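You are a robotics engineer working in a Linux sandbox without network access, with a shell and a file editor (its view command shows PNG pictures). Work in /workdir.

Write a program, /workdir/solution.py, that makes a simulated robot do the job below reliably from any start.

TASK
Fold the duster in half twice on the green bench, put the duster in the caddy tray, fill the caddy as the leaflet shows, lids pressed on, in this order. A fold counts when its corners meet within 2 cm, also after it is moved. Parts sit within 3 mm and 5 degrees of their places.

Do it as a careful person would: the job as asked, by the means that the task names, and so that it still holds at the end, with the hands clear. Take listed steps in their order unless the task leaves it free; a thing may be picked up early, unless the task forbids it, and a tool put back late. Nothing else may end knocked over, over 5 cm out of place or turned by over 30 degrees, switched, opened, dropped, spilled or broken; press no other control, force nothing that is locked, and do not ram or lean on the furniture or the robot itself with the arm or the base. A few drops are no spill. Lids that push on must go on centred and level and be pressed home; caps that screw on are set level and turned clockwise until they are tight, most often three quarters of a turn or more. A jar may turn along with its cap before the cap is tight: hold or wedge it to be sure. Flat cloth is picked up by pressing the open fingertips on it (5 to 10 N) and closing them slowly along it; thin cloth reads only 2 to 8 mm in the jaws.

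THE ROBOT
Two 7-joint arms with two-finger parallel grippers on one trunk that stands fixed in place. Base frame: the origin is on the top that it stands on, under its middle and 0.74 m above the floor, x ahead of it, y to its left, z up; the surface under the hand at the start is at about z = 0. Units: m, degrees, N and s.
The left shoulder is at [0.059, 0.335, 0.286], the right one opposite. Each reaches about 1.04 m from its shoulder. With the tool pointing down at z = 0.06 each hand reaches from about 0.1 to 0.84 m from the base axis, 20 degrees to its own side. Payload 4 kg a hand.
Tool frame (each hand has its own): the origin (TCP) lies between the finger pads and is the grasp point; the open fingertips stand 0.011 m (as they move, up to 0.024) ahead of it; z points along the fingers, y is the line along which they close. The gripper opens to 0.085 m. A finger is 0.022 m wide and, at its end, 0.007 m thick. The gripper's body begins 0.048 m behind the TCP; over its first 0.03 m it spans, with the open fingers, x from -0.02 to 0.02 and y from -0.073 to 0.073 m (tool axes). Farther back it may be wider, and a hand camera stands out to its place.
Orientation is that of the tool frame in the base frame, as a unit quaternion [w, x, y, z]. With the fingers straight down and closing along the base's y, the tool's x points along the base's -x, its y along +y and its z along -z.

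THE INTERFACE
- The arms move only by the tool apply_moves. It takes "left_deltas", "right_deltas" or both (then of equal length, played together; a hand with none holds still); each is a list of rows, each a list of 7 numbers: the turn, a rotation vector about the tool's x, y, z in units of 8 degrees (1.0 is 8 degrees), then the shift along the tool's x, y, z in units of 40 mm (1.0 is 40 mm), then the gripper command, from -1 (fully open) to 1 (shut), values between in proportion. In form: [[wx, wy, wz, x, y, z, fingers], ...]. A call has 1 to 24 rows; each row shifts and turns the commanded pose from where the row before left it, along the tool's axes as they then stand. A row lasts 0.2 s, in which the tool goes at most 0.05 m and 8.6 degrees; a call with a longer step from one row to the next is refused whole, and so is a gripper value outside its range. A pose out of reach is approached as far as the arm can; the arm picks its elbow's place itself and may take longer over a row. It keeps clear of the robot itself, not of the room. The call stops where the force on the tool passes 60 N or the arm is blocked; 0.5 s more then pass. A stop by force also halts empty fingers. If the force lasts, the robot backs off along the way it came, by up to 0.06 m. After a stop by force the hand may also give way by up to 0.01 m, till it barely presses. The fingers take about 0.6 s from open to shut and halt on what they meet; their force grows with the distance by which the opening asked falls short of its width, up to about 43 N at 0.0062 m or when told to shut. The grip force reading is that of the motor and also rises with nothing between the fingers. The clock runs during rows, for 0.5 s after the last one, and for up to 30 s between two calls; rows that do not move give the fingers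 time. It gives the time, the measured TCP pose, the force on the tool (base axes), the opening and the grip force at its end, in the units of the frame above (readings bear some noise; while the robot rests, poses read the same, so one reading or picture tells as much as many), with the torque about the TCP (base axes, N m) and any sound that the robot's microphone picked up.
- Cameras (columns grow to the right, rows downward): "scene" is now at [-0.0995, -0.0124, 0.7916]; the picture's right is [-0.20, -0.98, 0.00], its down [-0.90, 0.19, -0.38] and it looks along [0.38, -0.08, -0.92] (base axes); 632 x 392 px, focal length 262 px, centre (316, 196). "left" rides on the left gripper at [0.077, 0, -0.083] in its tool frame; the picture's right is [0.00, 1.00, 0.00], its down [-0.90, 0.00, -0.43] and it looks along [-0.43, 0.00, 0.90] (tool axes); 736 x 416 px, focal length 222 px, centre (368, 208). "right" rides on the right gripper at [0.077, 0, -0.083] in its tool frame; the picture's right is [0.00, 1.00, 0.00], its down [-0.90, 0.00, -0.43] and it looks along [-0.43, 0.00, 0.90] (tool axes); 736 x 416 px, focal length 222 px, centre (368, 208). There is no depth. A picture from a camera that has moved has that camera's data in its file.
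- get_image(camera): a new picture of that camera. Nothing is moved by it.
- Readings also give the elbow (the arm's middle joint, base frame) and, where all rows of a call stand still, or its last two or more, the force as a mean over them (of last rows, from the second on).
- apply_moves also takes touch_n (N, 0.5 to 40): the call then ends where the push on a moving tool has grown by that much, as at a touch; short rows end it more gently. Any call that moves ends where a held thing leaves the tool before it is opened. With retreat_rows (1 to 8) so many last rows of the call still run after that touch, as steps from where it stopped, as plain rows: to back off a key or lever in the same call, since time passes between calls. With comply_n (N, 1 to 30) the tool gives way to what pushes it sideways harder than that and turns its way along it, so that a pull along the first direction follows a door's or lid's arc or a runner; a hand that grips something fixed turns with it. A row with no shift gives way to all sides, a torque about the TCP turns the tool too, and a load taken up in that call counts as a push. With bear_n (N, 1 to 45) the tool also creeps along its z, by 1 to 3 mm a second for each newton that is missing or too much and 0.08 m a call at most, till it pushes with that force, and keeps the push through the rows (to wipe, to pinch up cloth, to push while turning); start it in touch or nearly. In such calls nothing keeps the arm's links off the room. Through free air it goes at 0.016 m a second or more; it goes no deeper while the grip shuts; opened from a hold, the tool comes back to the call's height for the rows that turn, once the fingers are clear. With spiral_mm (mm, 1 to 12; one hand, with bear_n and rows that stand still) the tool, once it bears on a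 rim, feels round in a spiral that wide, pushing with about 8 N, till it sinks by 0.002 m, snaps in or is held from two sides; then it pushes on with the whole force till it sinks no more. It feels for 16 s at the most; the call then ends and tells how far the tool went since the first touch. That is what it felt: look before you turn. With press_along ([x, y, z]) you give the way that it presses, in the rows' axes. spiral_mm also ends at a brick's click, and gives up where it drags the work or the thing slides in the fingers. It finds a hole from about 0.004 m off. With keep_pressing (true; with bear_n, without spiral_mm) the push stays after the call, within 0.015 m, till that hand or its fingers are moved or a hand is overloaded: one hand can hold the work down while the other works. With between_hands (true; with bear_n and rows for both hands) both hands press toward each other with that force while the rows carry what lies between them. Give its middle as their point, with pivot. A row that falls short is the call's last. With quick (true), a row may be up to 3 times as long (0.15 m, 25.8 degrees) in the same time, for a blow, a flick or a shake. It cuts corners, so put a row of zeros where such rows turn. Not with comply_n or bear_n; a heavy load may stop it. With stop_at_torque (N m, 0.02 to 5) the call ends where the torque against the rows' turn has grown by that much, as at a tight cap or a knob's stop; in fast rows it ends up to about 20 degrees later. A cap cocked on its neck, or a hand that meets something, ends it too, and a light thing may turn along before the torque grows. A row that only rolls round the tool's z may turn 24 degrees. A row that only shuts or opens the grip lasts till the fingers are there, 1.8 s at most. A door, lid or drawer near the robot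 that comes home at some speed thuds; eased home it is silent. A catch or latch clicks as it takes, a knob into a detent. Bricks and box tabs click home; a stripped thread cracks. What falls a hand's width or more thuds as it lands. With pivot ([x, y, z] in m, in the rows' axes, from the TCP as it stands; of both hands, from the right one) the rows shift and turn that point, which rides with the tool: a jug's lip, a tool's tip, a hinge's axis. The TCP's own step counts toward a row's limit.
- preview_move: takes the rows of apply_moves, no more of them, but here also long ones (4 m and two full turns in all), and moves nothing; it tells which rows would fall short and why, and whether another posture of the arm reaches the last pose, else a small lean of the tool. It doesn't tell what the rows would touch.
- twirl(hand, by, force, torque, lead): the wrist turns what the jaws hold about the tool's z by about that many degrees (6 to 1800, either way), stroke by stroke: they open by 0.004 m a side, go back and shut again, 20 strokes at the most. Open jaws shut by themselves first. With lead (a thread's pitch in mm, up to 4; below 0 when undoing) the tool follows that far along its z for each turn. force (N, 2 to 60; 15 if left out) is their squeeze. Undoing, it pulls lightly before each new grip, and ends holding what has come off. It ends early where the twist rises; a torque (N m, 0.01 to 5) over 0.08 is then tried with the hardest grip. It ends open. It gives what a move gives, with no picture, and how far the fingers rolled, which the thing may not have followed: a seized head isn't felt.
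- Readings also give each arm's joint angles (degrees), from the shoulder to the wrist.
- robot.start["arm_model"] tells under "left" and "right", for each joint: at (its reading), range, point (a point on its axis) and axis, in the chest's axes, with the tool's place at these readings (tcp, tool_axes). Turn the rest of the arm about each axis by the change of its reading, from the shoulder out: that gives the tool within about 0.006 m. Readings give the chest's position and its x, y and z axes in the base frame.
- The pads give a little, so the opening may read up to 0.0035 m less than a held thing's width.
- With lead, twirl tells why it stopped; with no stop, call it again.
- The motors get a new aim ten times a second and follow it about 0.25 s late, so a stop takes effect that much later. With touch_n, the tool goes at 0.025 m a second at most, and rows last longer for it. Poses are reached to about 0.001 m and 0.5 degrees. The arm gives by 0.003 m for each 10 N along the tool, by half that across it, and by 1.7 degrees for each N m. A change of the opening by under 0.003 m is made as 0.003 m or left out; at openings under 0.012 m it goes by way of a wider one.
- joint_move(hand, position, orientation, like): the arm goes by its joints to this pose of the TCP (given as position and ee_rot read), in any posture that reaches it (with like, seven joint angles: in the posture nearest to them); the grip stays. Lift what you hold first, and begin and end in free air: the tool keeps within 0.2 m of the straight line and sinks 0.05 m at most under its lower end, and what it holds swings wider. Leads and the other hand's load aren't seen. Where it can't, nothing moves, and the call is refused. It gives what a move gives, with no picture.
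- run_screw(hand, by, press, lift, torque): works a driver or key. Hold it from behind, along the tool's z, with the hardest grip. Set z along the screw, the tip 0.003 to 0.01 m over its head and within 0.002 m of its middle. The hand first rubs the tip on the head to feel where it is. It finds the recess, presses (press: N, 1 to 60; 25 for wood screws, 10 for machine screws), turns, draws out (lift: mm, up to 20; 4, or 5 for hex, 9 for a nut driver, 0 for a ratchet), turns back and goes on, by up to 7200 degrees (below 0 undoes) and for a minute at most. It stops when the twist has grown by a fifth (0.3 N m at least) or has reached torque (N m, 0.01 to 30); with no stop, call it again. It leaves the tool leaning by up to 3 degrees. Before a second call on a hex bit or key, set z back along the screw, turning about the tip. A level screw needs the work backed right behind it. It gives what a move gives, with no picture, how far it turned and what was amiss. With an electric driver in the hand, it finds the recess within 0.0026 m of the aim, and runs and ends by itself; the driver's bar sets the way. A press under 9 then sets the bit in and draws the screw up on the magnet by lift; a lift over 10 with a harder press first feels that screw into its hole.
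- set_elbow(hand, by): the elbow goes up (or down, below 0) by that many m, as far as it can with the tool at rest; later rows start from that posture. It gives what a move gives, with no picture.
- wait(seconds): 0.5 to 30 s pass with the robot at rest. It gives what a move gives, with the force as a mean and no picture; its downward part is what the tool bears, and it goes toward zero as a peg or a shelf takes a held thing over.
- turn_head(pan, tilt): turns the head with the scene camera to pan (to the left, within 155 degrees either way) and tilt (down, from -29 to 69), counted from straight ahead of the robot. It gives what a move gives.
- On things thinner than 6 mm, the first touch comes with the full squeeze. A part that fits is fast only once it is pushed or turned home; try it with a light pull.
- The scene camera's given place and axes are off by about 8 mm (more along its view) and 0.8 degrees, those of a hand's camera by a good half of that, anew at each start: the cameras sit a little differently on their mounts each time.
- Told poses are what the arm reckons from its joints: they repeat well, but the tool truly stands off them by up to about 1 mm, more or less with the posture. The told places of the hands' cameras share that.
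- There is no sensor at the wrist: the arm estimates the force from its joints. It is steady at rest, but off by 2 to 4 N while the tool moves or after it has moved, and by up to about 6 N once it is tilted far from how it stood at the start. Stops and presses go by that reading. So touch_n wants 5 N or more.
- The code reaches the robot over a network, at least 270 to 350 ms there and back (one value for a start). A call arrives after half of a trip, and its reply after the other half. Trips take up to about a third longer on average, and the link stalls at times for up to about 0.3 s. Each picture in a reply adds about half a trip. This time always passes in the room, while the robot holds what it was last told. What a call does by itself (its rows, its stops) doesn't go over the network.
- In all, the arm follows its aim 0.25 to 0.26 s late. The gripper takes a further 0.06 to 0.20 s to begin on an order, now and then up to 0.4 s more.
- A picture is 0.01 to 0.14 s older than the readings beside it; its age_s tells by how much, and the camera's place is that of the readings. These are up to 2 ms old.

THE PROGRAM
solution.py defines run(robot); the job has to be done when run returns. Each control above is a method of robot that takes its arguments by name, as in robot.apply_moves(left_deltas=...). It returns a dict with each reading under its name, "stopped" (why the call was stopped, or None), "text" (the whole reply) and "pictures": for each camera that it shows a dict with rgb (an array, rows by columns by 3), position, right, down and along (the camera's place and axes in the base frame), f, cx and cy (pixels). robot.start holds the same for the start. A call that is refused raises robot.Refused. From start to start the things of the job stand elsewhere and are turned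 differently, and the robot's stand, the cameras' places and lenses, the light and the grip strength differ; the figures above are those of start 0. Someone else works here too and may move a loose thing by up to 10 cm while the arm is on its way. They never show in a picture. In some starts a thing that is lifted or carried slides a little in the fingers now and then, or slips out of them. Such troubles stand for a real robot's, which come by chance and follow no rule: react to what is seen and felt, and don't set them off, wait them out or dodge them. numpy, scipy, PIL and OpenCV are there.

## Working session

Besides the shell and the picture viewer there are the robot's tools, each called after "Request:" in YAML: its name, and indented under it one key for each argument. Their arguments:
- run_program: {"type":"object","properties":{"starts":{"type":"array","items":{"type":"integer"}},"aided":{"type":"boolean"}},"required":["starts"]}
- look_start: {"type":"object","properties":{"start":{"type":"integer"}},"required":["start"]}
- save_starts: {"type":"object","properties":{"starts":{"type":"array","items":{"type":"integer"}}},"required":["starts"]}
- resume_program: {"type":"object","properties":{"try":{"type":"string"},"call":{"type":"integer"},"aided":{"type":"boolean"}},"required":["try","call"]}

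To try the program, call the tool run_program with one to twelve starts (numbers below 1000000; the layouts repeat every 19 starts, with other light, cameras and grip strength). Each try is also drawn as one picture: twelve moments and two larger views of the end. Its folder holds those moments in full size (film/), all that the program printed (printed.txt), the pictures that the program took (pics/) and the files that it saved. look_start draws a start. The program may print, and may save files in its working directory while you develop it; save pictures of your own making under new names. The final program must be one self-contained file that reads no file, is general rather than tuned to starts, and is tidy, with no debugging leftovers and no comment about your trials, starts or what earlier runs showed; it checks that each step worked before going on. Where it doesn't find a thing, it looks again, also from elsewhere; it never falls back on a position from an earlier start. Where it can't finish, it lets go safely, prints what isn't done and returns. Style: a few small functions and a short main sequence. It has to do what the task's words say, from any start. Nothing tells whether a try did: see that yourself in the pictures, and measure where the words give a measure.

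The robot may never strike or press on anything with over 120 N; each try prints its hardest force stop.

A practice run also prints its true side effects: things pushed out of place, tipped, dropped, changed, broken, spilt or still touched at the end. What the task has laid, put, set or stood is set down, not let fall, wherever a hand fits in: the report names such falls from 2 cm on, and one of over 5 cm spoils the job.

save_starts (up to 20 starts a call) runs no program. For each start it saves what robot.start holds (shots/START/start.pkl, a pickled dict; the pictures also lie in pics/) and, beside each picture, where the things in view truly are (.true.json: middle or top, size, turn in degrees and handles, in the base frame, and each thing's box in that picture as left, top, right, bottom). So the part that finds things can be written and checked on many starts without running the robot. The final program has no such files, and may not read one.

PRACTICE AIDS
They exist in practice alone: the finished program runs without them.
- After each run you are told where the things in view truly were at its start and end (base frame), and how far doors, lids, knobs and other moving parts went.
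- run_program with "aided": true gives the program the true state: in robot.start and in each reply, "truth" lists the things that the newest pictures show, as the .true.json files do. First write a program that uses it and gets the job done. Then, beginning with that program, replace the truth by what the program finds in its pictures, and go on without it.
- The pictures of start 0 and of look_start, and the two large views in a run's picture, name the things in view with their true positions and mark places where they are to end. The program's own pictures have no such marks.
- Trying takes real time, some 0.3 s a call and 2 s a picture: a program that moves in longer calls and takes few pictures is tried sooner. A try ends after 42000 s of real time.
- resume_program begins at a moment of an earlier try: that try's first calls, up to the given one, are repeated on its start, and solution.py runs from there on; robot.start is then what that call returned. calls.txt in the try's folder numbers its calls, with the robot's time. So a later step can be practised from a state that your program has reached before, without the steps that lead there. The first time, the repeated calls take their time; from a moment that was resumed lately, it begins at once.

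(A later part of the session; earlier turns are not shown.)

```bash
cd /workdir && cat src/45_shape.py src/55_parts.py
```

```text
# ---------------------------------------------------------------- shapes, and fitting them to pictures

class Solid:
    """A profile (radius, height in mm, colour up to the next ring) swept round a rectangular core."""

    def __init__(self, profile, core=(0, 0), at=(0, 0, 0)):
        self.radii, self.heights = np.array([ring[:2] for ring in profile]).T / 1000
        self.colours = np.array([COLOURS.index(ring[2]) for ring in profile[:-1]])
        self.borders = np.diff([COLOURS.index(ring[2].split()[0]) for ring in profile[:-1]]) != 0
        self.core, self.at = np.array(core) / 1000, np.array(at) / 1000
        base, outward = [], []
        for quarter, signs in enumerate(((1, 1), (-1, 1), (-1, -1), (1, -1))):
            corner, arc = np.r_[self.core * signs, 0], np.arange(5, 90, 10) if self.radii.max() > 0.001 else (1, 89)
            side = np.r_[self.core * (-signs[1], signs[0]), 0] - corner
            shares = np.linspace(0.03, 0.97, int(np.ceil(np.sqrt(norm(side)) * 45)))
            base += [corner] * len(arc) + [corner + share * side for share in shares]
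            outward += [heading(90 * quarter + a) for a in [*arc, *[90] * len(shares)]]
        self.outward, self.round = np.array(outward), np.cross(Z, outward)
        self.rings = (self.at + np.array(base) * (self.radii > 0)[:, None, None]
                      + self.radii[:, None, None] * self.outward + self.heights[:, None, None] * Z)
        self.slopes = np.diff(self.rings, axis=0)
        self.normals = unit(np.cross(self.round, self.slopes))

    def distance(self, points):
        p = points - self.at
        q = np.abs(p[..., :2]) - self.core
        side = norm(np.maximum(q, 0)) + np.minimum(q.max(axis=-1), 0) - np.interp(p[..., 2], self.heights[1:-1], self.radii[1:-1])
        end = np.maximum(self.heights[0] - p[..., 2], p[..., 2] - self.heights[-1])
        return np.hypot(np.maximum(side, 0), np.maximum(end, 0)) + np.minimum(np.maximum(side, end), 0)

    def edges(self, eye):
        """Outline and colour borders seen from the eye: points, directions, the way inward and the colour there."""
        facing = ((eye - self.rings[:-1]) * self.normals).sum(axis=-1)
        below, above = facing[:-1] > 0, facing[1:] > 0
        ring, k = np.nonzero((below != above) | below & above & self.borders[:, None])
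        band = ring + above[ring, k]
        found = [(self.rings[ring + 1, k], self.round[k],
                  unit(self.slopes[band, k]) * np.where(above[ring, k], 1, -1)[:, None], self.colours[band])]
        after = np.roll(facing, -1, axis=1)
        for band, k in zip(*np.nonzero(facing * after < 0)):
            slope, share = self.slopes[band, k], facing[band, k] / (facing[band, k] - after[band, k])
            count = int(norm(slope) / 0.0025)
            start = self.rings[band, k] * (1 - share) + self.rings[band, (k + 1) % facing.shape[1]] * share
            found.append((start + ((np.arange(count) + 0.5) / max(count, 1))[:, None] * slope, np.tile(unit(slope), (count, 1)),
                          np.tile(-self.normals[band, k], (count, 1)), np.full(count, self.colours[band])))
        return [np.concatenate(column) for column in zip(*found)]

    def skin(self, count, rng):
        """Points spread evenly over the surface, with their normals and colours."""
        band, k = np.indices(self.slopes.shape[:2]).reshape(2, -1).repeat(16, axis=1)
        share = rng.random((len(band), 1))
        points = self.rings[band, k] + share * self.slopes[band, k]
        after = np.roll(self.rings, -1, axis=1)[band, k] + share * np.roll(self.slopes, -1, axis=1)[band, k]
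        area = np.cumsum(norm(np.cross(after - points, self.slopes[band, k])))
        chosen = np.searchsorted(area, (np.arange(count) + 0.5) / count * area[-1])
        return points[chosen], self.normals[band, k][chosen], self.colours[band[chosen]]


class Shape:
    """One or several solids that move as one."""

    def __init__(self, *solids, count=160):
        self.solids, rng = solids, np.random.default_rng(0)
        points, normals, colours = (np.concatenate(c) for c in zip(*(solid.skin(count, rng) for solid in solids)))
        bare = ~self.holds(points + 0.002 * normals)
        self.points, self.normals, self.colours = points[bare], normals[bare], colours[bare]
        self.hull = np.concatenate([solid.rings[:, ::2].reshape(-1, 3) for solid in solids])

    def holds(self, points):
        return np.any([solid.distance(points) < -0.0004 for solid in self.solids], axis=0)

    def edges(self, eye):
        points, *rest = (np.concatenate(column) for column in zip(*(solid.edges(eye) for solid in self.solids)))
        hidden = self.holds(points + np.geomspace(0.0015, 0.06, 12)[:, None, None] * unit(eye - points)).any(axis=0)
        return [column[~hidden] for column in (points, *rest)]


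def likeness(shape, frames, pictures):
    """From -1 to 1 for each pose: how well the colours of the shape agree with the pictures."""
    points, agreed, seen = apply(frames, shape.points), 0, 0
    worth = np.where(shape.colours == COLOURS.index(METAL), 1, 2)    # metal looks like the board, so it proves nothing
    for picture in pictures:
        cells = picture.cells(picture.project(points))
        eyes = np.einsum("nji,nj->ni", frames[:, :3, :3], picture.camera[:3, 3] - frames[:, :3, 3])
        weights = np.maximum(unit(eyes) @ shape.normals.T, 0) * picture.free[cells]
        agreed += (weights * (worth * picture.chances[(shape.colours, *cells)] - 1)).sum(axis=1)
        seen += weights.sum(axis=1)
    return agreed / (seen + 0.05 * len(shape.points))


def edge_matches(shape, frame, picture, reach):
    """Search across each edge of the shape: its points, the normals and pixels found, and how clear each is."""
    points, along, inward, colours = shape.edges(apply(inv(frame), picture.camera[:3, 3]))
    pixels, ahead, inside = (picture.project(apply(frame, points + 0.001 * v)) for v in (0, along, inward))
    tangents = unit(ahead - pixels)
    normals = tangents[:, ::-1] * [1, -1]
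    normals *= np.where(((inside - pixels) * normals).sum(axis=1) > 0, -1, 1)[:, None]
    offsets = np.arange(-reach - 1.5, reach + 1.6, 0.5)
    spots = pixels[:, None] + offsets[:, None] * normals[:, None]
    shades = np.mean([sample(picture.rgb, spots + side * tangents[:, None]) for side in (-1, 0, 1)], axis=0)
    steps = norm(shades[:, 3:] - shades[:, :-3])
    own = picture.chances[(colours[:, None], *picture.cells(spots))]
    clear = steps[:, 1:-1] / (norm(shades[:, 4:-1] + shades[:, 1:-4]) / 2 + 0.3)
    peaks = (steps[:, 1:-1] >= steps[:, :-2]) & (steps[:, 1:-1] > steps[:, 2:])
    middle = offsets[2:-3] + 0.25
    merit = peaks * np.sqrt(clear) * (0.6 + 0.5 * (own[:, :-5] - own[:, 5:])) * np.exp(-0.5 * (middle / reach) ** 2)
    rows, best = np.arange(len(points)), merit.argmax(axis=1)
    before, top, after = (steps[rows, best + k] for k in range(3))
    found = middle[best] + 0.25 * ((after - before) / np.maximum(2 * top - before - after, 1e-6)).clip(-1, 1)
    weights = (clear[rows, best] / 0.12).clip(0, 1) ** 2 * (merit[rows, best] > 0)
    usable = picture.free[picture.cells(spots[:, [0, len(offsets) // 2, -1]])].all(axis=1)
    return [column[usable] for column in (points, normals, pixels + found[:, None] * normals, weights)]


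def nudge(values):
    return pose(values[:3], Rotation.from_rotvec(values[3:6]).as_matrix())


def fit_edges(sightings, arrange, spreads, reaches):
    """Least squares over values with these spreads, for pairs of shape and picture; arrange(values) gives the poses.

    Gives the values and, per pair, how many edge points are borne out and how many were looked for."""
    values, spreads = np.zeros(len(spreads)), np.array(spreads)

    def misses(trial, matches):
        return np.concatenate([((picture.project(apply(frame, points)) - found) * normals).sum(axis=1)
                               for (_, picture), frame, (points, normals, found, _) in zip(sightings, arrange(trial), matches)])

    for reach in reaches:
        matches = [edge_matches(shape, frame, picture, reach) for (shape, picture), frame in zip(sightings, arrange(values))]
        clarity, miss = np.concatenate([m[3] for m in matches]), misses(values, matches)
        effect = np.transpose([misses(values + 1e-3 * step, matches) - miss for step in np.diag(spreads)]) / 1e-3
        step = np.zeros(len(values))
        for _ in range(4):
            weights = clarity / (1 + ((miss + effect @ step) / (0.25 * reach)) ** 2) / (0.5 * reach) ** 2
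            step = -np.linalg.solve(effect.T * weights @ effect + np.eye(len(step)), effect.T * weights @ miss + values / spreads)
        values = values + step * spreads
    borne = np.split(clarity * np.exp(-0.5 * ((miss + effect @ step) / 0.6) ** 2), np.cumsum([len(m[0]) for m in matches])[:-1])
    return values, np.array([(b.sum(), len(b)) for b in borne])


# ---------------------------------------------------------------- the parts, and finding them

ALL_ROUND = range(0, 360, 15)


@dataclass(eq=False)
class Part:
    """A part with its frame in the middle of its foot, z up when it stands as in the leaflet."""
    name: str
    shape: Shape
    colour: str                 # the colour that gives it away
    home: np.ndarray            # its place on the caddy
    holds: list                 # where the fingers may take it: height, width and turns about its axis
    lying: float = 90           # its tilt when it lies on its side
    frame: np.ndarray = None    # where it was last seen

    @property
    def height(self):
        return self.shape.solids[0].heights[-1]

    @property
    def size(self):
        return np.ptp(self.shape.hull, axis=0).max()

    @property
    def round(self):
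        return not self.shape.solids[0].core.any()

    def middle(self, frame):
        return apply(frame, Z * self.height / 2)

    def seated(self, caddy):
        """Whether it was last seen in its place."""
        return (self.frame is not None and angle_between(self.frame[:3, 2], Z) < 7
                and norm(self.middle(self.frame) - self.middle(caddy @ self.home)) < 0.0045)


def tin(colour, y):
    profile = [(0, 0, METAL), (25, 0, METAL), (25, 27, METAL), (23.4, 27, colour), (0, 27)]
    return Part(colour + " tin", Shape(Solid(profile)), colour, pose((0.003, y, 0.018)), [(0.021, 0.05, ALL_ROUND)])


def lid(colour, y):
    profile = [(0, 0, colour), (27.5, 0, colour), (27.5, 7.9, colour), (27.2, 8.5, colour), (21.1, 9.4, GOLD), (19.4, 9.5, colour), (0, 9.8)]
    return Part(colour + " lid", Shape(Solid(profile)), colour, pose((0.003, y, 0.037)),
                [(0.006, 0.055, ALL_ROUND), (0.0075, 0.055, ALL_ROUND)])


def bottle(name, colour, y):
    profile = [(0, 0, colour), (15, 0, colour), (15, 18, colour + " or cream"), (15, 43, colour), (15, 56, colour),
               (8.5, 65, "black"), (9, 65.5, "black"), (9, 82, "black"), (0, 82)]
    return Part(name + " bottle", Shape(Solid(profile)), colour, pose((0.070, y, 0.018)), [(0.044, 0.03, ALL_ROUND)])


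def leaflet_parts():
    """The parts in the order of the leaflet's steps, with the places that it shows."""
    knob = [(0, 0, "black"), (15, 0, "black"), (15, 9.5, "red"), (15, 14, "red"), (8, 19, "red"), (8, 27, "red"),
            (11.4, 37, "red"), (10.5, 42, "red"), (7, 46, "red"), (0, 46)]
    brush = [(0, 0, "black"), (3.5, 0, "black"), (3, 17, "brown"), (5, 17.1, "brown"), (5, 29.3, "brown"),
             (4, 30.5, "brown"), (0, 30.5)]
    return [tin("black", -0.142), tin("brown", -0.064), lid("black", -0.142), lid("brown", -0.064),
            bottle("oil", "amber", -0.055), bottle("cleaner", "blue", -0.103), bottle("cream", "cream", -0.151),
            Part("brush", Shape(Solid(brush, core=(34.2, 8.5))), "brown", pose((-0.066, -0.078, 0.018), turn(Z, 90)),
                 [(0.023, 0.028, (0, 180)), (0.023, 0.08, (90, 270))], 87),
            Part("knob", Shape(Solid(knob)), "red", pose((-0.066, -0.152, 0.018)),
                 [(0.036, 0.0228, ALL_ROUND), (0.009, 0.03, ALL_ROUND)], 97)]


def ground(rig, points):
    """Height of what a loose thing would rest on below these points."""
    heights = np.zeros(points.shape[:-1])
    for solids, frame in (([BOARD], rig.room.board), (BODY, rig.room.caddy)):
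        local = apply(inv(frame), points)
        for solid in solids:
            over = (np.abs(local[..., :2] - solid.at[:2]) < solid.core).all(axis=-1)
            heights[over] = min(solid.heights[-1], 0.028)
    return heights


def rested(rig, part, middles, turns):
    """Poses with these turns that touch the ground below these middles."""
    frames = np.tile(np.eye(4), (len(middles), 1, 1))
    frames[:, :3, :3] = turns.as_matrix()
    frames[:, :3, 3] = middles - frames[:, :3, 2] * part.height / 2
    points = apply(frames, part.shape.hull[::3])
    frames[:, 2, 3] += (ground(rig, points) - points[..., 2]).max(axis=1)
    return frames


def settled(rig, part, frame):
    """The pose in which the part truly rests, if this one is close to it; else None."""
    tilt = angle_between(frame[:3, 2], Z)
    rest = min((0, part.lying, 180), key=lambda rest: abs(rest - tilt))
    exact = about(part.middle(frame), pose((0, 0, 0), turn(np.cross(Z, frame[:3, 2]) + 1e-9, rest - tilt))) @ frame
    drop = apply(exact, part.shape.hull)[:, 2].min() - ground(rig, part.middle(frame)[None])[0]
    return shifted(exact, -drop * Z) if abs(rest - tilt) < 7 and abs(drop) < 0.005 else None


def guesses(rig, part, pictures, spot):
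    """The two ways to rest near a spot that suit the pictures' colours best."""
    rng, count, best = np.random.default_rng(0), 400, []
    for tilts in ((0, 0, 20), (90, 90, 90, 75, 105, 180)):
        angles = np.c_[rng.uniform(0, 360, count), rng.choice(tilts, count), rng.choice([0, 180] if tilts[0] else range(0, 360, 30), count)]
        frames = rested(rig, part, spot + rng.normal(0, 0.011, (count, 3)), Rotation.from_euler("ZXZ", angles, degrees=True))
        for shift, twist in ((0.005, 0.2), (0.003, 0.13), (0.002, 0.08), (0.001, 0.04), (0, 0)):
            top = frames[np.argsort(-likeness(part.shape, frames, pictures))[:10 if shift > 0.002 else 3]]
            frames = top.repeat(90 // len(top), axis=0)
            frames = np.r_[top, rested(rig, part, frames[:, :3, 3] + frames[:, :3, 2] * part.height / 2 + rng.normal(0, shift, (90, 3)),
                                       Rotation.from_rotvec(rng.normal(0, twist, (90, 3))) * Rotation.from_matrix(frames[:, :3, :3]))]
        best.append(top[0])
    return best


def refine(part, frame, pictures, spreads=(0.005,) * 3 + (0.2,) * 3, reaches=(5, 4, 3, 3, 2, 2)):
    """Fit a pose to the edges in the pictures. Also gives how well edges and colours then agree, 1 at best."""
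    def moved(values):
        return about(part.middle(frame), nudge(values)) @ frame

    values, borne = fit_edges([(part.shape, p) for p in pictures], lambda v: [moved(v)] * len(pictures), spreads, reaches)
    colours = (likeness(part.shape, moved(values)[None], pictures)[0] + 1) / 2
    odds = 0.7 if moved(values)[2, 2] < -0.5 else 1    # a bare underside has few edges to get wrong
    return moved(values), odds * colours * borne[:, 0].sum() / (borne[:, 1].sum() + 10)


def spots_of(rig, colour, pictures):
    """Places over the bench that look this colour from all sides."""
    grid = np.stack(np.meshgrid(np.arange(0.06, 0.76, 0.007), np.arange(-0.57, 0.62, 0.007) + rig.room.board[1, 3], (0.015, 0.025, 0.04)), -1)
    grid = grid.reshape(-1, 3)
    grid = grid[rig.room.distance(grid) > 0.002]
    cells = [p.cells(p.project(grid)) for p in pictures]
    seen = np.array([p.free[c] for p, c in zip(pictures, cells)])
    votes = (seen * [cv2.blur(p.chance(colour), (5, 5))[c] for p, c in zip(pictures, cells)]).sum(axis=0) / (seen.sum(axis=0) + 0.7)
    spots = []
    while len(spots) < 9 and votes.max() > 0.22:
        near = (norm((grid - grid[votes.argmax()])[:, :2]) < 0.025) & (votes > 0.7 * votes.max())
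        spots.append(grid[near].mean(axis=0))
        votes[norm((grid - spots[-1])[:, :2]) < 0.035] = 0
    return spots


def find_parts(rig, parts, pictures):
    """Set the frames of the parts that the pictures show, and forget those of the rest. The first may be at home."""
    spots = {colour: spots_of(rig, colour, pictures) for colour in {part.colour for part in parts}}
    found = [(parts[0], *refine(parts[0], rig.room.caddy @ parts[0].home, pictures, (0.002,) * 3 + (0.05,) * 3))]
    home = found[0][1]
    for part in parts:
        part.frame = None
        frames = np.array([frame for spot in spots[part.colour] for frame in guesses(rig, part, pictures, spot)]).reshape(-1, 4, 4)
        found += [(part, *refine(part, frame, pictures)) for frame in frames[likeness(part.shape, frames, pictures) > -0.25]]
    for part, frame, quality in sorted(found, key=lambda f: -f[2]):
        taken = [other.middle(other.frame) for other in rig.parts if other.frame is not None and frame is not home]
        if part.frame is None and quality > 0.25 and all(norm(part.middle(frame) - middle) > 0.027 for middle in taken):
            part.frame = frame
    return found
```

```bash
cd /workdir && cat src/60_plan.py src/70_fill.py
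```

```text
# ---------------------------------------------------------------- planning how to move a part

HAND = "right"
REACHES_IN = (0.011, 0), (0.007, 0), (0.004, 0), (0.002, 0.005)    # how far the pads go past a hold, and aside of it


@dataclass
class Move:
    """How a part is to be held, as the tool's pose in its frame, and where it is to go."""
    part: Part
    grip: np.ndarray
    width: float
    goal: np.ndarray = None
    homeward: bool = False

    @property
    def opening(self):
        return min(self.width + 0.016, FULL_OPEN)

    def backed(self, tool, share=1.0):
        """The pose from which the hand closes in on this one, just clear of the part."""
        return shifted(tool, -share * (0.03 + self.part.height / 2) * unit(tool[..., :3, 2] - Z))


def fitness(rig, move, tools):
    """Cost of gripping or letting go at these tool poses; infinite where the arm has no room or reach."""
    cost = (angle_between(tools[:, :3, 2], -Z) / 35) ** 2 + 6 * np.abs(tools[:, 2, 1])
    cost[tools[:, 2, 2] > -0.4] = np.inf
    for back, jaws in ((0, move.width), (0, move.opening), (0.4, move.opening), (1, move.opening)):
        live = np.nonzero(np.isfinite(cost))[0]
        joints = rig.arms[HAND].elbow_up(move.backed(tools[live], back))
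        centres, radii = arm_balls(joints, move.backed(tools[live], back), hand_balls(jaws))
        span, room = norm(joints[:, 2] - joints[:, 0]), rig.gaps(centres, radii, [move.part])
        aside = rig.gaps(centres + 0.012 * Z, radii, [move.part])
        fine = (span > 0.256) & (span < 0.7) & (room > 0.0008) & (rig.own_gaps(centres, radii) > 0.012)
        cost[live] += np.where(fine, np.exp(-np.abs(aside) / 0.005) + np.exp(-np.abs(room) / 0.001) + 0.3 * np.exp((0.256 - span) / 0.015), np.inf)
    return cost


def picks_of(rig, part):
    """Ways to take a part where it lies: cost, move and the grip's turn about the part's axis, the cheapest first."""
    picks = []
    for rank, (height, width, spins) in enumerate(part.holds):
        for pitch, (depth, aside) in itertools.product((0, 15, 22, *range(30, 140, 15)), REACHES_IN):
            for lean in {pitch, -pitch}:
                axes = downward(0, lean)
                grip = pose(Z * height - axes @ (np.sign(lean) * aside, 0, fingertip(width) - depth), axes)
                grips = np.array([spun(spin) @ grip for spin in spins])
                if (part.frame @ grips)[:, 2, 2].min() < -0.4:
                    costs = 2 * rank + 0.008 / depth + fitness(rig, Move(part, grip, width), part.frame @ grips)
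                    picks += [(costs[i], Move(part, grips[i], width), spins[i]) for i in np.argsort(costs)[:4] if costs[i] < np.inf]
    return sorted(picks, key=lambda pick: pick[0])


def free_spots(rig, part):
    """Level places, clear of other things and handy for the arm, nearest to the part first."""
    spots = apply(rig.room.board, [(x, y, 0) for x in np.arange(-0.2, 0.2, 0.02) for y in np.arange(-0.5, 0.5, 0.02)])
    spots[:, 2] = ground(rig, spots)
    around = spots[:, None] + [(part.size / 2 + 0.012) * heading(a) for a in range(0, 360, 30)]
    reach = norm((spots - rig.arms[HAND].points[1])[:, :2])
    fine = (ground(rig, around) == spots[:, 2:]).all(axis=1) & (spots[:, 2] < 0.02) & (reach > 0.29) & (reach < 0.62)
    fine &= rig.room.distance(spots + 0.12 * Z) > 0.075
    for other in rig.parts:
        if other is not part and other.frame is not None:
            fine &= norm((spots - other.middle(other.frame))[:, :2]) > (part.size + other.size) / 2 + 0.015
    spots, chosen = spots[fine], []
    for spot in spots[np.argsort(norm(spots - part.frame[:3, 3]))]:
        if len(chosen) < 5 and all(norm(spot - other) > 0.09 for other in chosen):
            chosen.append(spot)
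    return chosen


def goals_of(rig, part, spin, tilt, spot):
    """Poses for a part gripped with this turn: at home, or else resting on a spot, tipped about the line of the jaws."""
    if spot is None:
        return np.array([rig.room.caddy @ part.home @ spun(yaw) for yaw in range(0, 360, 30 if part.round else 180)])
    turns = Rotation.from_euler("ZYZ", [(yaw, t, -spin) for yaw in range(0, 360, 30) for t in {tilt, -tilt}], degrees=True)
    return rested(rig, part, np.tile(spot, (len(turns), 1)), turns)


def moves_to(rig, part, picks, tilt, spot):
    """Moves to such goals that have room at both ends, the cheapest first."""
    moves = []
    for cost, move, spin in picks:
        if len(moves) > (200 if tilt else 60) or angle_between(move.grip[:3, 2], -Z) > 66 + tilt:
            continue
        goals, pick = goals_of(rig, part, spin, tilt, spot), part.frame @ move.grip
        turning = turned_by(inv(pick) @ goals @ move.grip) + turned_by(inv(rig.tool(HAND)) @ pick) / 2
        costs = cost + turning / 120 + fitness(rig, move, goals @ move.grip)
        moves += [(costs[i], replace(move, goal=goals[i], homeward=spot is None))
                  for i in np.argsort(costs)[:12 if tilt else 2] if costs[i] < np.inf]
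    return [move for _, move in sorted(moves, key=lambda m: m[0])]


def options(rig, part, lay=True):
    """Moves home, then moves that stand the part up, then moves that lay it so that it can be stood up next."""
    if part.round and abs(part.frame[2, 2]) < 0.999:
        part.frame = part.frame @ spun(bearing(part.frame[2, :2]))
    frame, picks, spots = part.frame, picks_of(rig, part), free_spots(rig, part)
    for spot in [None] * bool(frame[2, 2] > 0.9999) + spots:
        yield from moves_to(rig, part, picks, 0, spot)[:8]
    for spot in spots if lay and frame[2, 2] < 0.7 else []:
        moves = moves_to(rig, part, picks, 70 if part.height < 0.02 else part.lying, spot)
        for i, move in enumerate(moves):
            if all(angle_between(move.goal[:3, 2], other.goal[:3, 2]) > 40 for other in moves[:i]):
                part.frame = move.goal
                onward = next(options(rig, part, lay=False), None)
                part.frame = frame
                if onward:
                    yield move


def carry_path(rig, move, pick):
    """Tool poses from the pick to just over the goal, as low as the hand and its load allow."""
    start, end = shifted(pick, 0.015 * Z), shifted(move.goal @ move.grip, (0.025 if move.homeward else 0.015) * Z)
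    load = apply(inv(move.grip), move.part.shape.hull[::3])
    balls = np.vstack([hand_balls(move.width), np.c_[load, np.zeros(len(load))]])
    for top in np.arange(0.03, 0.25, 0.015):
        path = [raised(start, top), raised(end, top)]
        rows = spaced([np.array(path)], 0.05, 25, ease=False)[0]
        if rig.gaps(apply(rows, balls[:, :3]), balls[:, 3], [move.part]).min() > 0.011:
            break
    return [*path, end]


def plan_move(rig, part):
    """The best move that the arm can play from end to end, and the way to its start."""
    for move in itertools.islice(options(rig, part), 40):
        pick, place = part.frame @ move.grip, move.goal @ move.grip
        path = [move.backed(pick), pick, *carry_path(rig, move, pick), place, move.backed(place)]
        rig.opening[HAND] = move.opening
        if len(rig.traces(HAND, rough_rows(path)[0], [part])[0]) and (way := rig.way(HAND, path, [part])):
            return move, way
    raise Trouble(f"no way to take the {part.name}")
# ---------------------------------------------------------------- filling the caddy

# Places to look from: x and y from the caddy's middle, height, yaw and lean.
SURVEY = {"right": [(0, -0.08, 0.17, 0, -10), (-0.11, -0.25, 0.2, 0, -12), (-0.05, -0.34, 0.18, -90, -15),
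                    (-0.10, 0.02, 0.17, -90, -15), (-0.08, -0.10, 0.18, -180, 0)],
          "left": [(-0.07, 0.15, 0.17, 180, -15), (-0.05, 0.08, 0.17, 270, -15)]}
CLOSE = (10, 7, 5, 3, 3, 2, 2)


def view(rig, hand, place):
    rig.travel(hand, pose(rig.room.board[:3, 3] + place[:3], downward(*place[3:])))
    return look(rig, hand)


def survey(rig, parts, pictures=None):
    """Find these parts anew."""
    rig.jaws({HAND: FULL_OPEN})
    pictures = pictures or [view(rig, HAND, place) for place in SURVEY[HAND]]
    track_caddy(rig, pictures, 0.005, (12, 9, 6, 4, 3, 2, 2))
    find_parts(rig, parts, pictures)
    for part in parts:
        if part.frame is not None and not part.seated(rig.room.caddy) and (rest := settled(rig, part, part.frame)) is not None:
            part.frame = rest
    log('  survey', rig.robot.n, [p.name for p in parts if p.frame is None])


def look_at(rig, part, spreads):
    """Fit a part's pose again to a close picture."""
    frame, quality = refine(part, part.frame, [look(rig, HAND)], spreads, CLOSE)
    note(rig, 'look', part, frame, quality, part.frame)
    if quality < 0.2:
        raise Trouble(f"the {part.name} is not where it should be")
    part.frame = frame


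def take(rig, move):
    """From just above the part, look closely, close in and grip it."""
    part = move.part
    flat = settled(rig, part, part.frame) is not None
    look_at(rig, part, (0.004, 0.004, 1e-5, 1e-5, 1e-5, 0.1) if flat else (0.002, 0.002, 0.0005, 0.02, 0.02, 0.03))
    pick = part.frame @ move.grip
    rig.glide({HAND: [move.backed(pick, 0.8)]}, 0.08)
    if rig.glide({HAND: [pick]}, 0.025, touch_n=7) and norm(rig.tool(HAND)[:3, 3] - pick[:3, 3]) > 0.003:
        raise Trouble(f"the fingers met something beside the {part.name}")
    rig.jaws({HAND: move.width - 0.008}, 6)
    log('  gripped', round(rig.width(HAND) - move.width, 4), rig.state['right_gripper_force'])
    if abs(rig.width(HAND) - move.width + 0.001) > 0.004:
        raise Trouble(f"the {part.name} is not in the fingers")
    grip = inv(part.frame) @ rig.tool(HAND)
    move.grip = shifted(grip, -grip[:3, 1] * (grip[:3, 1] @ grip[:3, 3]))


def check_grip(rig, move):
    """See how the part sits in the fingers, for it may have slid, and where the caddy is."""
    part, picture = move.part, look(rig, HAND)
    held = inv(move.grip)

    def moved(values):
        return about(part.middle(held), nudge(values)) @ held

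    values, borne = fit_edges([(part.shape, picture)], lambda v: [rig.tool(HAND) @ moved(v)],
                              (0.003, 0.0003, 0.003, 0.003, 0.08, 0.003), CLOSE)
    log('  inhand', rig.robot.n, (values[:3] * 1000).round(1), np.degrees(values[4]).round(1), borne.round())
    note(rig, 'held', part, rig.tool(HAND) @ moved(values), 0, rig.tool(HAND) @ held)
    move.grip, part.frame = inv(moved(values)), rig.tool(HAND) @ moved(values)
    if move.homeward:
        before = rig.room.caddy
        if not track_caddy(rig, [picture]):
            raise Trouble("the caddy is not where it was")
        move.goal = rig.room.caddy @ inv(before) @ move.goal


def put(rig, move):
    """Lower the part onto its goal, feeling for the pocket if it lands on the rim, and let go."""
    place = move.goal @ move.grip
    rig.settle(HAND, shifted(place, 0.016 * Z), 0.0003)
    touched = rig.glide({HAND: [shifted(place, -0.005 * Z)]}, 0.012, touch_n=6)
    log('  touched', touched, ((rig.tool(HAND) - place)[:3, 3] * 1000).round(1), rig.force(HAND))
    if move.homeward and rig.tool(HAND)[2, 3] - place[2, 3] > 0.005:
        rig.play({HAND: [[0] * 6 + [rig.command(HAND)]] * 4}, bear_n=10, spiral_mm=4, press_along=(-rig.tool(HAND)[2, :3]).tolist())
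        log('  SPIRAL', ((rig.tool(HAND) - place)[:3, 3] * 1000).round(1), rig.force(HAND))
    rig.jaws({HAND: move.opening}, 4)
    rig.glide({HAND: [move.backed(rig.tool(HAND))]}, 0.08)
    move.part.frame = move.goal


def press_lid(rig, part):
    """Push a lid with the shut fingertips on its middle, harder and harder until it snaps on."""
    top = pose(apply(part.frame, Z * part.height) + Z * fingertip(0), downward(bearing(-rig.tool(HAND)[:3, 0])))
    rig.jaws({HAND: 0})
    rig.travel(HAND, shifted(top, 0.02 * Z), top, ignore=rig.parts)
    rig.glide({HAND: [shifted(top, -0.004 * Z)]}, 0.012, touch_n=6)
    for force in (20, 30, 38, 45):
        rig.play({HAND: [[0] * 6 + [1]] * 8}, bear_n=force)
        log('  lid press', force, ((rig.tool(HAND) - top)[:3, 3] * 1000).round(1), rig.force(HAND))
        if "snap" in rig.heard:
            break
    rig.glide({HAND: [shifted(top, 0.03 * Z)]}, 0.05)
    if "snap" not in rig.heard:
        raise Trouble(f"the {part.name} has not snapped on")


def move_part(rig, part):
    """Make one move with a part: into its place, or into a better pose for that."""
    move, way = plan_move(rig, part)
    log(part.name, 'call', rig.robot.n, 't', rig.robot.t, 'home', move.homeward, 'tilt', round(angle_between(part.frame[:3, 2], Z)),
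        'pitch', [round(angle_between((f @ move.grip)[:3, 2], -Z)) for f in (part.frame, move.goal)], 'swings', len(way[1]))
    rig.jaws({HAND: move.opening})
    rig.go(HAND, way)
    take(rig, move)
    try:
        rig.glide({HAND: carry_path(rig, move, rig.tool(HAND))}, 0.12)
        check_grip(rig, move)
    except Trouble:
        if rig.width(HAND) > move.width - 0.005:
            rig.glide({HAND: [shifted(rig.tool(HAND), -0.15 * Z)]}, 0.025, touch_n=6)
        raise
    put(rig, move)
    look_at(rig, part, (0.002, 0.002, 0.002, 0.05, 0.05, 0.05))
    if not move.homeward:
        part.frame = settled(rig, part, part.frame)
    elif part.seated(rig.room.caddy):
        part.frame = move.goal
    else:
        raise Trouble(f"the {part.name} does not sit in its place")


def let_go(rig, hand):
    """Open the fingers a little and lift the hand clear."""
    with suppress(Trouble):
        rig.jaws({hand: min(rig.width(hand) + 0.016, FULL_OPEN)}, 3)
    with suppress(Trouble):
        rig.glide({hand: [raised(rig.tool(hand), min(rig.tool(hand)[2, 3] + 0.07, 0.16))]}, 0.08)


def fit_part(rig, part):
    """Get a part into its place, and a lid pressed on."""
    rig.heard.clear()
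    for _ in range(12):
        try:
            if part.frame is None:
                survey(rig, rig.parts[rig.parts.index(part):])
            elif not part.seated(rig.room.caddy):
                move_part(rig, part)
            else:
                return press_lid(rig, part) if part.name.endswith("lid") else None
        except Trouble as trouble:
            log('TROUBLE', trouble)
            print(f"{part.name}: {trouble}; trying again")
            part.frame = None
            let_go(rig, HAND)
    raise Trouble(f"the {part.name} is not in its place")
```

```bash
cd /workdir && for s in 0 1 2 4 5 12 14 15 16 17; do echo "$s $(dev/lg.sh 028 $s 190 | head -1 | cut -d, -f2-) $(dev/lg.sh 028 $s 190 | grep "pinched 0 \|hung 0 " | awk '{print $1,$3,$5}' | tr '\n' ' ')"; done; cat dev/dups.py; cat dev/ed.py; cat dev/rec.py; ls shots | tr '\n' ' '; cat dev/queue.txt
```

```text
0 'stow_force': 0,'high': 0.1} pinched 0.0016 [[-127,130,6],[-118,129,1],[-131,134,1],[-132,125,7]] hung 0.0016 [[-44,156,5],[-36,152,1],[-45,161,1],[-51,154,4]] 
1 'stow_force': 0,'high': 0.1} pinched 0.002 [[-122,132,7],[-115,133,1],[-128,136,1],[-131,124,2]] hung 0.002 [[-7,157,4],[-1,151,1],[-10,163,1],[-20,157,2]] 
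2 'stow_force': 5,'high': 0.1} pinched 0.0032 [[-116,125,6],[-109,122,1],[-121,128,1],[-123,119,6]] hung 0.0029 [[-11,151,4],[-5,144,1],[-10,156,1],[-18,152,3]] 
4 'stow_force': 0,'high': 0.085} pinched 0.0019 [[-128,131,6],[-117,132,1],[-134,132,2],[-136,123,4]] hung 0.0019 [[-24,168,4],[-15,162,1],[-28,173,1],[-35,167,2]] 
5 'stow_force': 0,'high': 0.085} pinched 0.0032 [[-118,126,6],[-111,127,1],[-125,128,1],[-126,121,4]] hung 0.0032 [[-29,157,3],[-22,153,1],[-32,162,1],[-38,156,2]] 
12 'stow_force': 0,'high': 0.085} pinched 0.0043 [[-120,134,4],[-115,117,1],[-126,132,1],[-126,125,4]] hung 0.0027 [[-14,165,3],[-18,154,1],[-19,169,1],[-25,163,3]] 
14 'stow_force': 5,'high': 0.085} pinched 0.0044 [[-122,121,6],[-112,125,1],[-124,127,1],[-127,119,5]] hung 0.004 [[6,164,5],[16,158,1],[10,169,1],[1,166,3]] 
15 'stow_force': 5,'high': 0.085} pinched 0.0041 [[-121,125,6],[-112,125,1],[-126,130,5],[-127,120,5]] hung 0.0041 [[-8,164,6],[-1,157,1],[-9,170,3],[-16,164,3]] 
16 'stow_force': 0,'high': 0.1} pinched 0.0025 [[-111,134,5],[-103,137,3],[-117,139,1],[-123,119,6]] hung 0.0025 [[-47,144,4],[-33,150,1],[-45,158,1],[-63,139,2]] 
17 'stow_force': 0,'high': 0.1} pinched 0.004 [[-114,134,6],[-111,128,1],[-120,131,3],[-123,125,6]] hung 0.004 [[1,155,5],[2,149,1],[-3,157,2],[-10,155,3]] 
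import ast,collections
t=ast.parse(open('solution.py').read()); c=collections.Counter()
for n in t.body:
    if isinstance(n,(ast.FunctionDef,ast.ClassDef)): c[n.name]+=1
    elif isinstance(n,ast.Assign):
        for g in n.targets:
            for x in ast.walk(g):
                if isinstance(x,ast.Name): c[x.id]+=1
d=[k for k,v in c.items() if v>1]
if d: print('DUPLICATES',d)
def sub(p,*pairs):
    p=p if '/' in p else [f for f in __import__('glob').glob('/workdir/src/*.py') if p in f][0]
    s=open(p).read()
    for a,b in zip(pairs[::2],pairs[1::2]):
        assert s.count(a)==1,(p,a,s.count(a)); s=s.replace(a,b)
    open(p,'w').write(s)
# recorded pictures of a run, as Picture objects
import sys,glob,json,pickle,cv2,numpy as np; sys.path.insert(0,'/workdir/dev')
from off import load_src
from mont import mont
def calls(run):
    f=open(run+'/calls.pkl','rb'); out=[]
    try:
        while True: out.append(pickle.load(f))
    except (EOFError,pickle.UnpicklingError): return out
class Stub:
    def __init__(s,start): s.start=start
class Rec:
    def __init__(s,ns,run):
        s.ns=ns; s.run=run; s.calls=calls(run); st=s.calls[0][2]; st.setdefault('arm_model',pickle.load(open('/workdir/shots/0/start.pkl','rb'))['arm_model']); s.rig=ns['Rig'](Stub(st)); s.shots=[]; files=sorted(f for f in glob.glob(run+'/pics/*.png') if '/000_' not in f); files=files[len(files)-sum(c[0]=='get_image' for c in s.calls):]; k=0; state=st; s.truth={}
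        for i,(n,kw,d) in enumerate(s.calls):
            if 'left_position' in d: state=d
            t=d.get('truth') or []; t=t['things'] if isinstance(t,dict) else t
            for x in t:
                if 'centre' in x: s.truth.setdefault((x['name'],tuple(x['centre'])),x)
            if n=='get_image': s.shots.append(dict(cam=kw['camera'],file=files[k],state=state,meta=d['cams'][kw['camera']],truth=t,call=i)); k+=1
    def pic(s,i):
        x=s.shots[i]; s.rig.state=x['state']; return s.ns['picture_of'](s.rig,x['cam'],dict(x['meta'],rgb=cv2.imread(x['file'])[:,:,::-1]))
    def pics(s,cam): return [s.pic(i) for i,x in enumerate(s.shots) if x['cam']==cam]
    def true(s,name): return [t for t in s.truth.values() if t['name']==name]
def bgr(p,scale=1):
    im=np.clip(p.rgb[:,:,::-1]*170,0,255).astype(np.uint8)
    return cv2.resize(im,None,fx=scale,fy=scale,interpolation=cv2.INTER_CUBIC) if scale!=1 else im.copy()
def dots(im,px,col,scale=1,r=1):
    for u,v in (np.asarray(px).reshape(-1,2)+.5)*scale-.5:
        if -50<u<9000 and -50<v<9000: cv2.circle(im,(int(round(u*4)),int(round(v*4))),r*4,col,-1,cv2.LINE_AA if r>1 else 8,2)
def draw(ns,im,p,shape,frame,col=(255,0,255),scale=1,r=1):
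    e=shape.edges(ns['apply'](np.linalg.inv(frame),p.camera[:3,3]))[0]; dots(im,p.project(ns['apply'](frame,e)),col,scale,r)
PAL={'green':(60,120,60),'grey':(170,170,170),'wood':(70,130,190),'amber':(0,140,255),'yellow':(0,255,255),'blue':(255,80,0),'cream':(230,255,255),'red':(0,0,255),'brown':(30,50,110),'black':(0,0,0),'metal':(255,200,200),'gold':(0,200,200)}
def classes(ns,p): 
    im=(np.einsum('chw,ck->hwk',p.chances,np.array([PAL.get(c,(0,0,0)) for c in ns['COLOURS']],np.float32))+(1-p.chance(*[c for c in ns['COLOURS'] if c in PAL]))[...,None]*[255,0,255]).clip(0,255).astype(np.uint8); return im
def calibrated(ns,s,run=None,hands=('right',)):
    r=Rec(ns,run or f'runs/013_start{s}'); rig=r.rig; rig.room=ns['find_room']([r.pic(0)]); out={}
    for h in hands:
        I=[i for i,x in enumerate(r.shots) if x['cam']==h]
        if not run: I=I[:1]+I[2:] if h=='right' else I[1:4]
        P=[];T=[]
        for i in I: P.append(r.pic(i)); T.append(rig.tool(h))
        ns['calibrate'](rig,h,P,T,.02 if h=='right' else .002); out[h]=P
    return r,out
0 1 10 11 12 13 14 15 16 17 18 2 3 4 5 6 7 8 9 tilt=35,tent=.08
```

```bash
cd /workdir && cat dev/t_dry.py dev/dry.sh dev/m.py dev/g.py; ls shots/0 shots/0/pics; cat dev/t_film.py dev/t_zoom.py dev/t_top.py; ls runs/028_start0
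```

```text
import os,sys,time; sys.path.insert(0,'/workdir/dev')
from off import *; from truth_tab import truth
import cv2
for s in map(int,sys.argv[1:]):
    ns=load_src('/workdir/dev/cloth_notes.py','/workdir/dev/why.py'); globals().update({k:v for k,v in ns.items() if k[:2]!='__'})
    f=Fake(ns,s); f.truth=None; T=truth(s); c=level([t for t in T if t['name']=='care caddy'][0]['centre']); L=[t for t in T if t['name']=='caddy leaflet'][0]['centre'][1]-c[1]
    rig=Rig(f); f.rig=rig; rig.folded=False; rig.room=Room(pose(c),pose(c),(L-.225,L+.225)); cy=c[1]
    W=lambda h:max(rig.state[h+'_grip_width'],.002); rig.width=W
    def rect(x,y,a,b,ang=5): return np.array([x,cy+y,.002])+np.array([[a,b,0],[-a,b,0],[-a,-b,0],[a,-b,0]])/2@turn(Z,ang).T
    d=[t for t in T if t['name']=='duster'][0]['centre']; S={'poly':rect(d[0],d[1]-cy,.09,.16,20)}
    def look(rig,h):
        tool=rig.tool(h); cam=tool@pose(CAMERA,np.transpose([[0,1,0],unit([-.9,0,-.43]),unit([-.43,0,.9])]))
        p=Picture(np.zeros((416,736,3),np.float32)+np.float32([.5,.58,.5]),cam,222,np.array([367.5,207.5]),np.pad(np.ones((412,732),np.uint8),2)); Q=S['poly']; m=Q.mean(0)
        for ins,col in ((0,(1.15,.92,.25)),(.002,(.85,.27,.2)),(.007,(1.15,.92,.25))):
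            R=Q+unit(m-Q)*ins; R=np.concatenate([np.linspace(a,b,30) for a,b in zip(R,np.roll(R,1,0))]); R=R[(R-cam[:3,3])@cam[:3,2]>.02]
            cv2.fillPoly(p.rgb,[(p.project(R)*8).astype(np.int32)],col,8,3)
        for piece in hand_hulls(W(h)): cv2.fillConvexPoly(p.free,cv2.convexHull(p.project(apply(tool,piece)).clip(-9000,9000).astype(np.int32)),0)
        return p
    ns['look']=look
    def wrap(name,after,before=None):
        g=ns[name]
        def w(*a,**k):
            t=f.t; t0=time.time()
            if before: before(*a)
            r=g(*a,**k); after(*a); print('  ',name,round(f.t-t),'s, cpu',round(time.time()-t0,1)); return r
        ns[name]=w
    wrap('draw_out',lambda *a:S.update(poly=rect(.53,.43,.24,.18,8)))
    S['n']=0
    def sp(*a): S['n']+=1; S.update(poly=rect(.445,.455,.24,.288) if S['n']==1 else rect(.545,.46,.288,.288))
    wrap('spread',sp)
    wrap('fold_once',lambda *a:S.update(poly=rect(.363,min(.4,.255-cy)+.042,.288,.144,45)))
    wrap('fold_again',lambda *a:S.update(poly=rect(.305,.315,.144,.144,88)))
    wrap('stow',lambda *a:S.update(poly=rect(c[0],.079,.144,.144,0)))
    nb=ns['neighbours']; ns['neighbours']=lambda v,h:[p for p in nb(v,h) if S['n']!=1 or min(p[0].point[0],p[1].point[0])>v.middle[0]] if np.ptp(S['poly'][:,0])>.2 else []
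    ns['P'].update(eval(os.environ.get('P','{}')))
    def stop(rig): raise SystemError
    ns['put_down']=stop; print('start',s,c)
    rig.glide({h:[pose(level(rig.tool(h)[:3,3],.24),downward())] for h in HANDS}); rig.travel('left',pose(c+[-.02,.5,.2],downward(0,-15)))
    stand_back(rig,-.3); [view(rig,'left',p) for p in SURVEY['left']]; m=np.array([.39,cy+.5,0]); rig.travel('left',pose(m+[0,-.06,.25],downward(200,-15))); print('  t',f.t)
    try: ns['do_duster'](rig,m)
    except (Trouble,SystemError) as e: print('END',e)
    print('  t',f.t)
#!/bin/bash
cd /workdir; (python3 dev/t_dry.py ${1:-0 1 3 4 5 2} > /tmp/a.txt 2>&1 & python3 dev/t_dry.py ${2:-6 7 8 9 10 11} > /tmp/b.txt 2>&1; wait; cat /tmp/a.txt /tmp/b.txt | grep -vE "HERE|frame [0-9]|TRY|agree|VIEW|drag|draw|spread|pinched|fold_|  t " | cut -c1-200)
# m.py run:i,j,k[+run:...] cols [scale] [crop x0,y0,x1,y1] : montage of recorded pictures, by index in the folder or name prefix
import sys,glob,cv2,numpy as np
n=int(sys.argv[2]); s=float(sys.argv[3]) if len(sys.argv)>3 else 1
ims=[]
for part in sys.argv[1].split('+'):
    run,ks=part.split(':'); files=sorted(glob.glob(f'runs/{run}/pics/*.png'))
    for k in ks.split(','):
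        for f in ([files[int(k)]] if k[0]=='-' else [f for f in files if f.split('/')[-1].startswith(k)]):
            im=cv2.resize(cv2.imread(f),(736,416))
            if len(sys.argv)>4: x0,y0,x1,y1=map(int,sys.argv[4].split(',')); im=im[y0:y1,x0:x1]
            im=cv2.resize(im,None,fx=s,fy=s,interpolation=cv2.INTER_CUBIC if s>1 else cv2.INTER_AREA); cv2.putText(im,run[:3]+run[9:]+' '+f.split('/')[-1][:-4],(3,14),0,.5,(255,255,255),1); ims.append(im)
ims+=[ims[0]*0]*(-len(ims)%n)
cv2.imwrite('v/a.png',np.vstack([np.hstack(ims[i:i+n]) for i in range(0,len(ims),n)]))
import json,cv2,numpy as np
def load(f):
    p=json.load(open(f[:-4]+'.json')); p={k:np.array(v) if isinstance(v,list) else v for k,v in p.items()}; p['rgb']=cv2.imread(f)[:,:,::-1].copy(); return p
def ray(p,u,v): 
    d=p['along']+p['right']*(u-p['cx'])/p['f']+p['down']*(v-p['cy'])/p['f']; return d/np.linalg.norm(d)
def hit(p,u,v,ax,val):
    d=ray(p,u,v); return p['position']+d*(val-p['position'][ax])/d[ax]
def tri(obs):
    A=np.zeros((3,3));b=np.zeros(3)
    for p,u,v in obs:
        d=ray(p,u,v);M=np.eye(3)-np.outer(d,d);A+=M;b+=M@p['position']
    return np.linalg.solve(A,b)
def proj(p,X):
    v=np.asarray(X)-p['position']; return np.stack([v@p['right'],v@p['down']],-1)/(v@p['along'])[...,None]*p['f']+[p['cx'],p['cy']]
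shots/0:
pics
start.pkl

shots/0/pics:
000_left.json
000_left.png
000_left.true.json
000_right.json
000_right.png
000_right.true.json
000_scene.json
000_scene.png
000_scene.true.json
# t_film.py run_dir calls... : crops of the pictures taken at these calls (a-b ranges too)
import sys; sys.path.insert(0,'/workdir/dev')
from t_top import *
out=[]
for arg in sys.argv[2:]:
    run,cs=arg.split(':'); r=Rec(ns,f'runs/{sys.argv[1]}_start{run}'); want=set()
    for c in cs.split(','): a=c.split('-'); want|=set(range(int(a[0]),int(a[-1])+1))
    for x in r.shots:
        if x['call'] in want:
            im=cv2.imread(x['file'])[30:350,368-170:368+170].copy(); cv2.putText(im,f"{run}/{x['call']} {x['cam']}",(3,14),0,.5,(255,255,255),1); out.append(im)
cv2.imwrite('v/a.png',grid(out,min(len(out),5)))
# t_zoom.py RUN x0,y0,x1,y1 scale cols S:calls ...
import sys; sys.path.insert(0,'/workdir/dev')
from t_top import *
x0,y0,x1,y1=map(int,sys.argv[2].split(',')); k=float(sys.argv[3]); out=[]
for arg in sys.argv[5:]:
    run,cs=arg.split(':'); r=Rec(ns,f'runs/{sys.argv[1]}_start{run}'); want=set()
    for c in cs.split(','): a=c.split('-'); want|=set(range(int(a[0]),int(a[-1])+1))
    for x in r.shots:
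        if x['call'] in want:
            im=cv2.resize(cv2.imread(x['file'])[y0:y1,x0:x1],None,fx=k,fy=k,interpolation=cv2.INTER_CUBIC); im=(255*(im/255.)**.75).astype(np.uint8); cv2.putText(im,f"{run}/{x['call']} {x['cam']}",(3,14),0,.5,(255,255,255),1); out.append(im)
cv2.imwrite('v/a.png',grid(out,min(len(out),int(sys.argv[4]))))
import sys; sys.path.insert(0,'/workdir/dev')
from rec import *
ns=load_src(); globals().update({k:v for k,v in ns.items() if k[:2]!='__'})
def show(V,pics,truth=None,half=.19,scale=1,text=''):
    st=np.arange(half,-half,-.001/scale); g=np.stack(np.meshgrid(st,st,[0],indexing='ij'),-1)[:,:,0]+level(V.middle,V.origin[2])
    im=np.mean([sample(bgr(p),p.project(g)) for p in pics],0).astype(np.uint8); px=lambda P:(half-(np.array(P)-V.middle)[...,[1,0]])*1000*scale
    dots(im,px(V.outline[::6]),(255,255,255))
    if truth is not None:
        for k,q in enumerate(px(truth)): dots(im,q,(255,0,255),r=2); cv2.putText(im,f'{k}:{truth[k][2]*1000:.0f}',tuple((q+[3,-3+8*(k%2)]).astype(int)),0,.35,(255,0,255),1)
    for c in V.corners:
        for s in c.sides: cv2.line(im,tuple(px(c.point).astype(int)),tuple(px(c.point+.02*s).astype(int)),(255,0,0) if c.hemmed else (255,255,0),2)
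    cv2.putText(im,f'{text} {(V.size*1000).round()} w{V.waviness*1000:.0f} h{V.hem_depth()*1000:.0f}',(3,12),0,.42,(255,255,255),1); return im
def grid(ims,n):
    ims=ims+[ims[0]*0]*(-len(ims)%n); return np.vstack([np.hstack(ims[i:i+n]) for i in range(0,len(ims),n)])
if __name__=='__main__':
    out=[]
    for run in sorted(glob.glob('runs/013_start*'))+sorted(glob.glob('runs/012_start[0125]')):
        r=Rec(ns,run); I=[i for i,x in enumerate(r.shots) if x['cam']=='left' and x['meta']['position'][2]>.3 and x['meta']['position'][1]>.2]
        if not I: continue
        r.pic(I[0])
        for i in I[-1:] if '013' in run else I:
            p=r.pic(i); d=[t for t in r.shots[i]['truth'] if t['name']=='duster'][0]; V=TopView([p],d['centre']); out.append(show(V,[p],d['own_corners'],text=run[5:]))
            print(run[5:],[((np.array(c.info[0])*100).astype(int).tolist(),round(c.info[1]),round(1000*norm(c.point-d['own_corners']).min())) for c in V.free_corners()])
    cv2.imwrite('v/a.png',grid(out[:20],5))
calls.pkl
calls.txt
film.png
log.txt
printed.txt
solution.py
```

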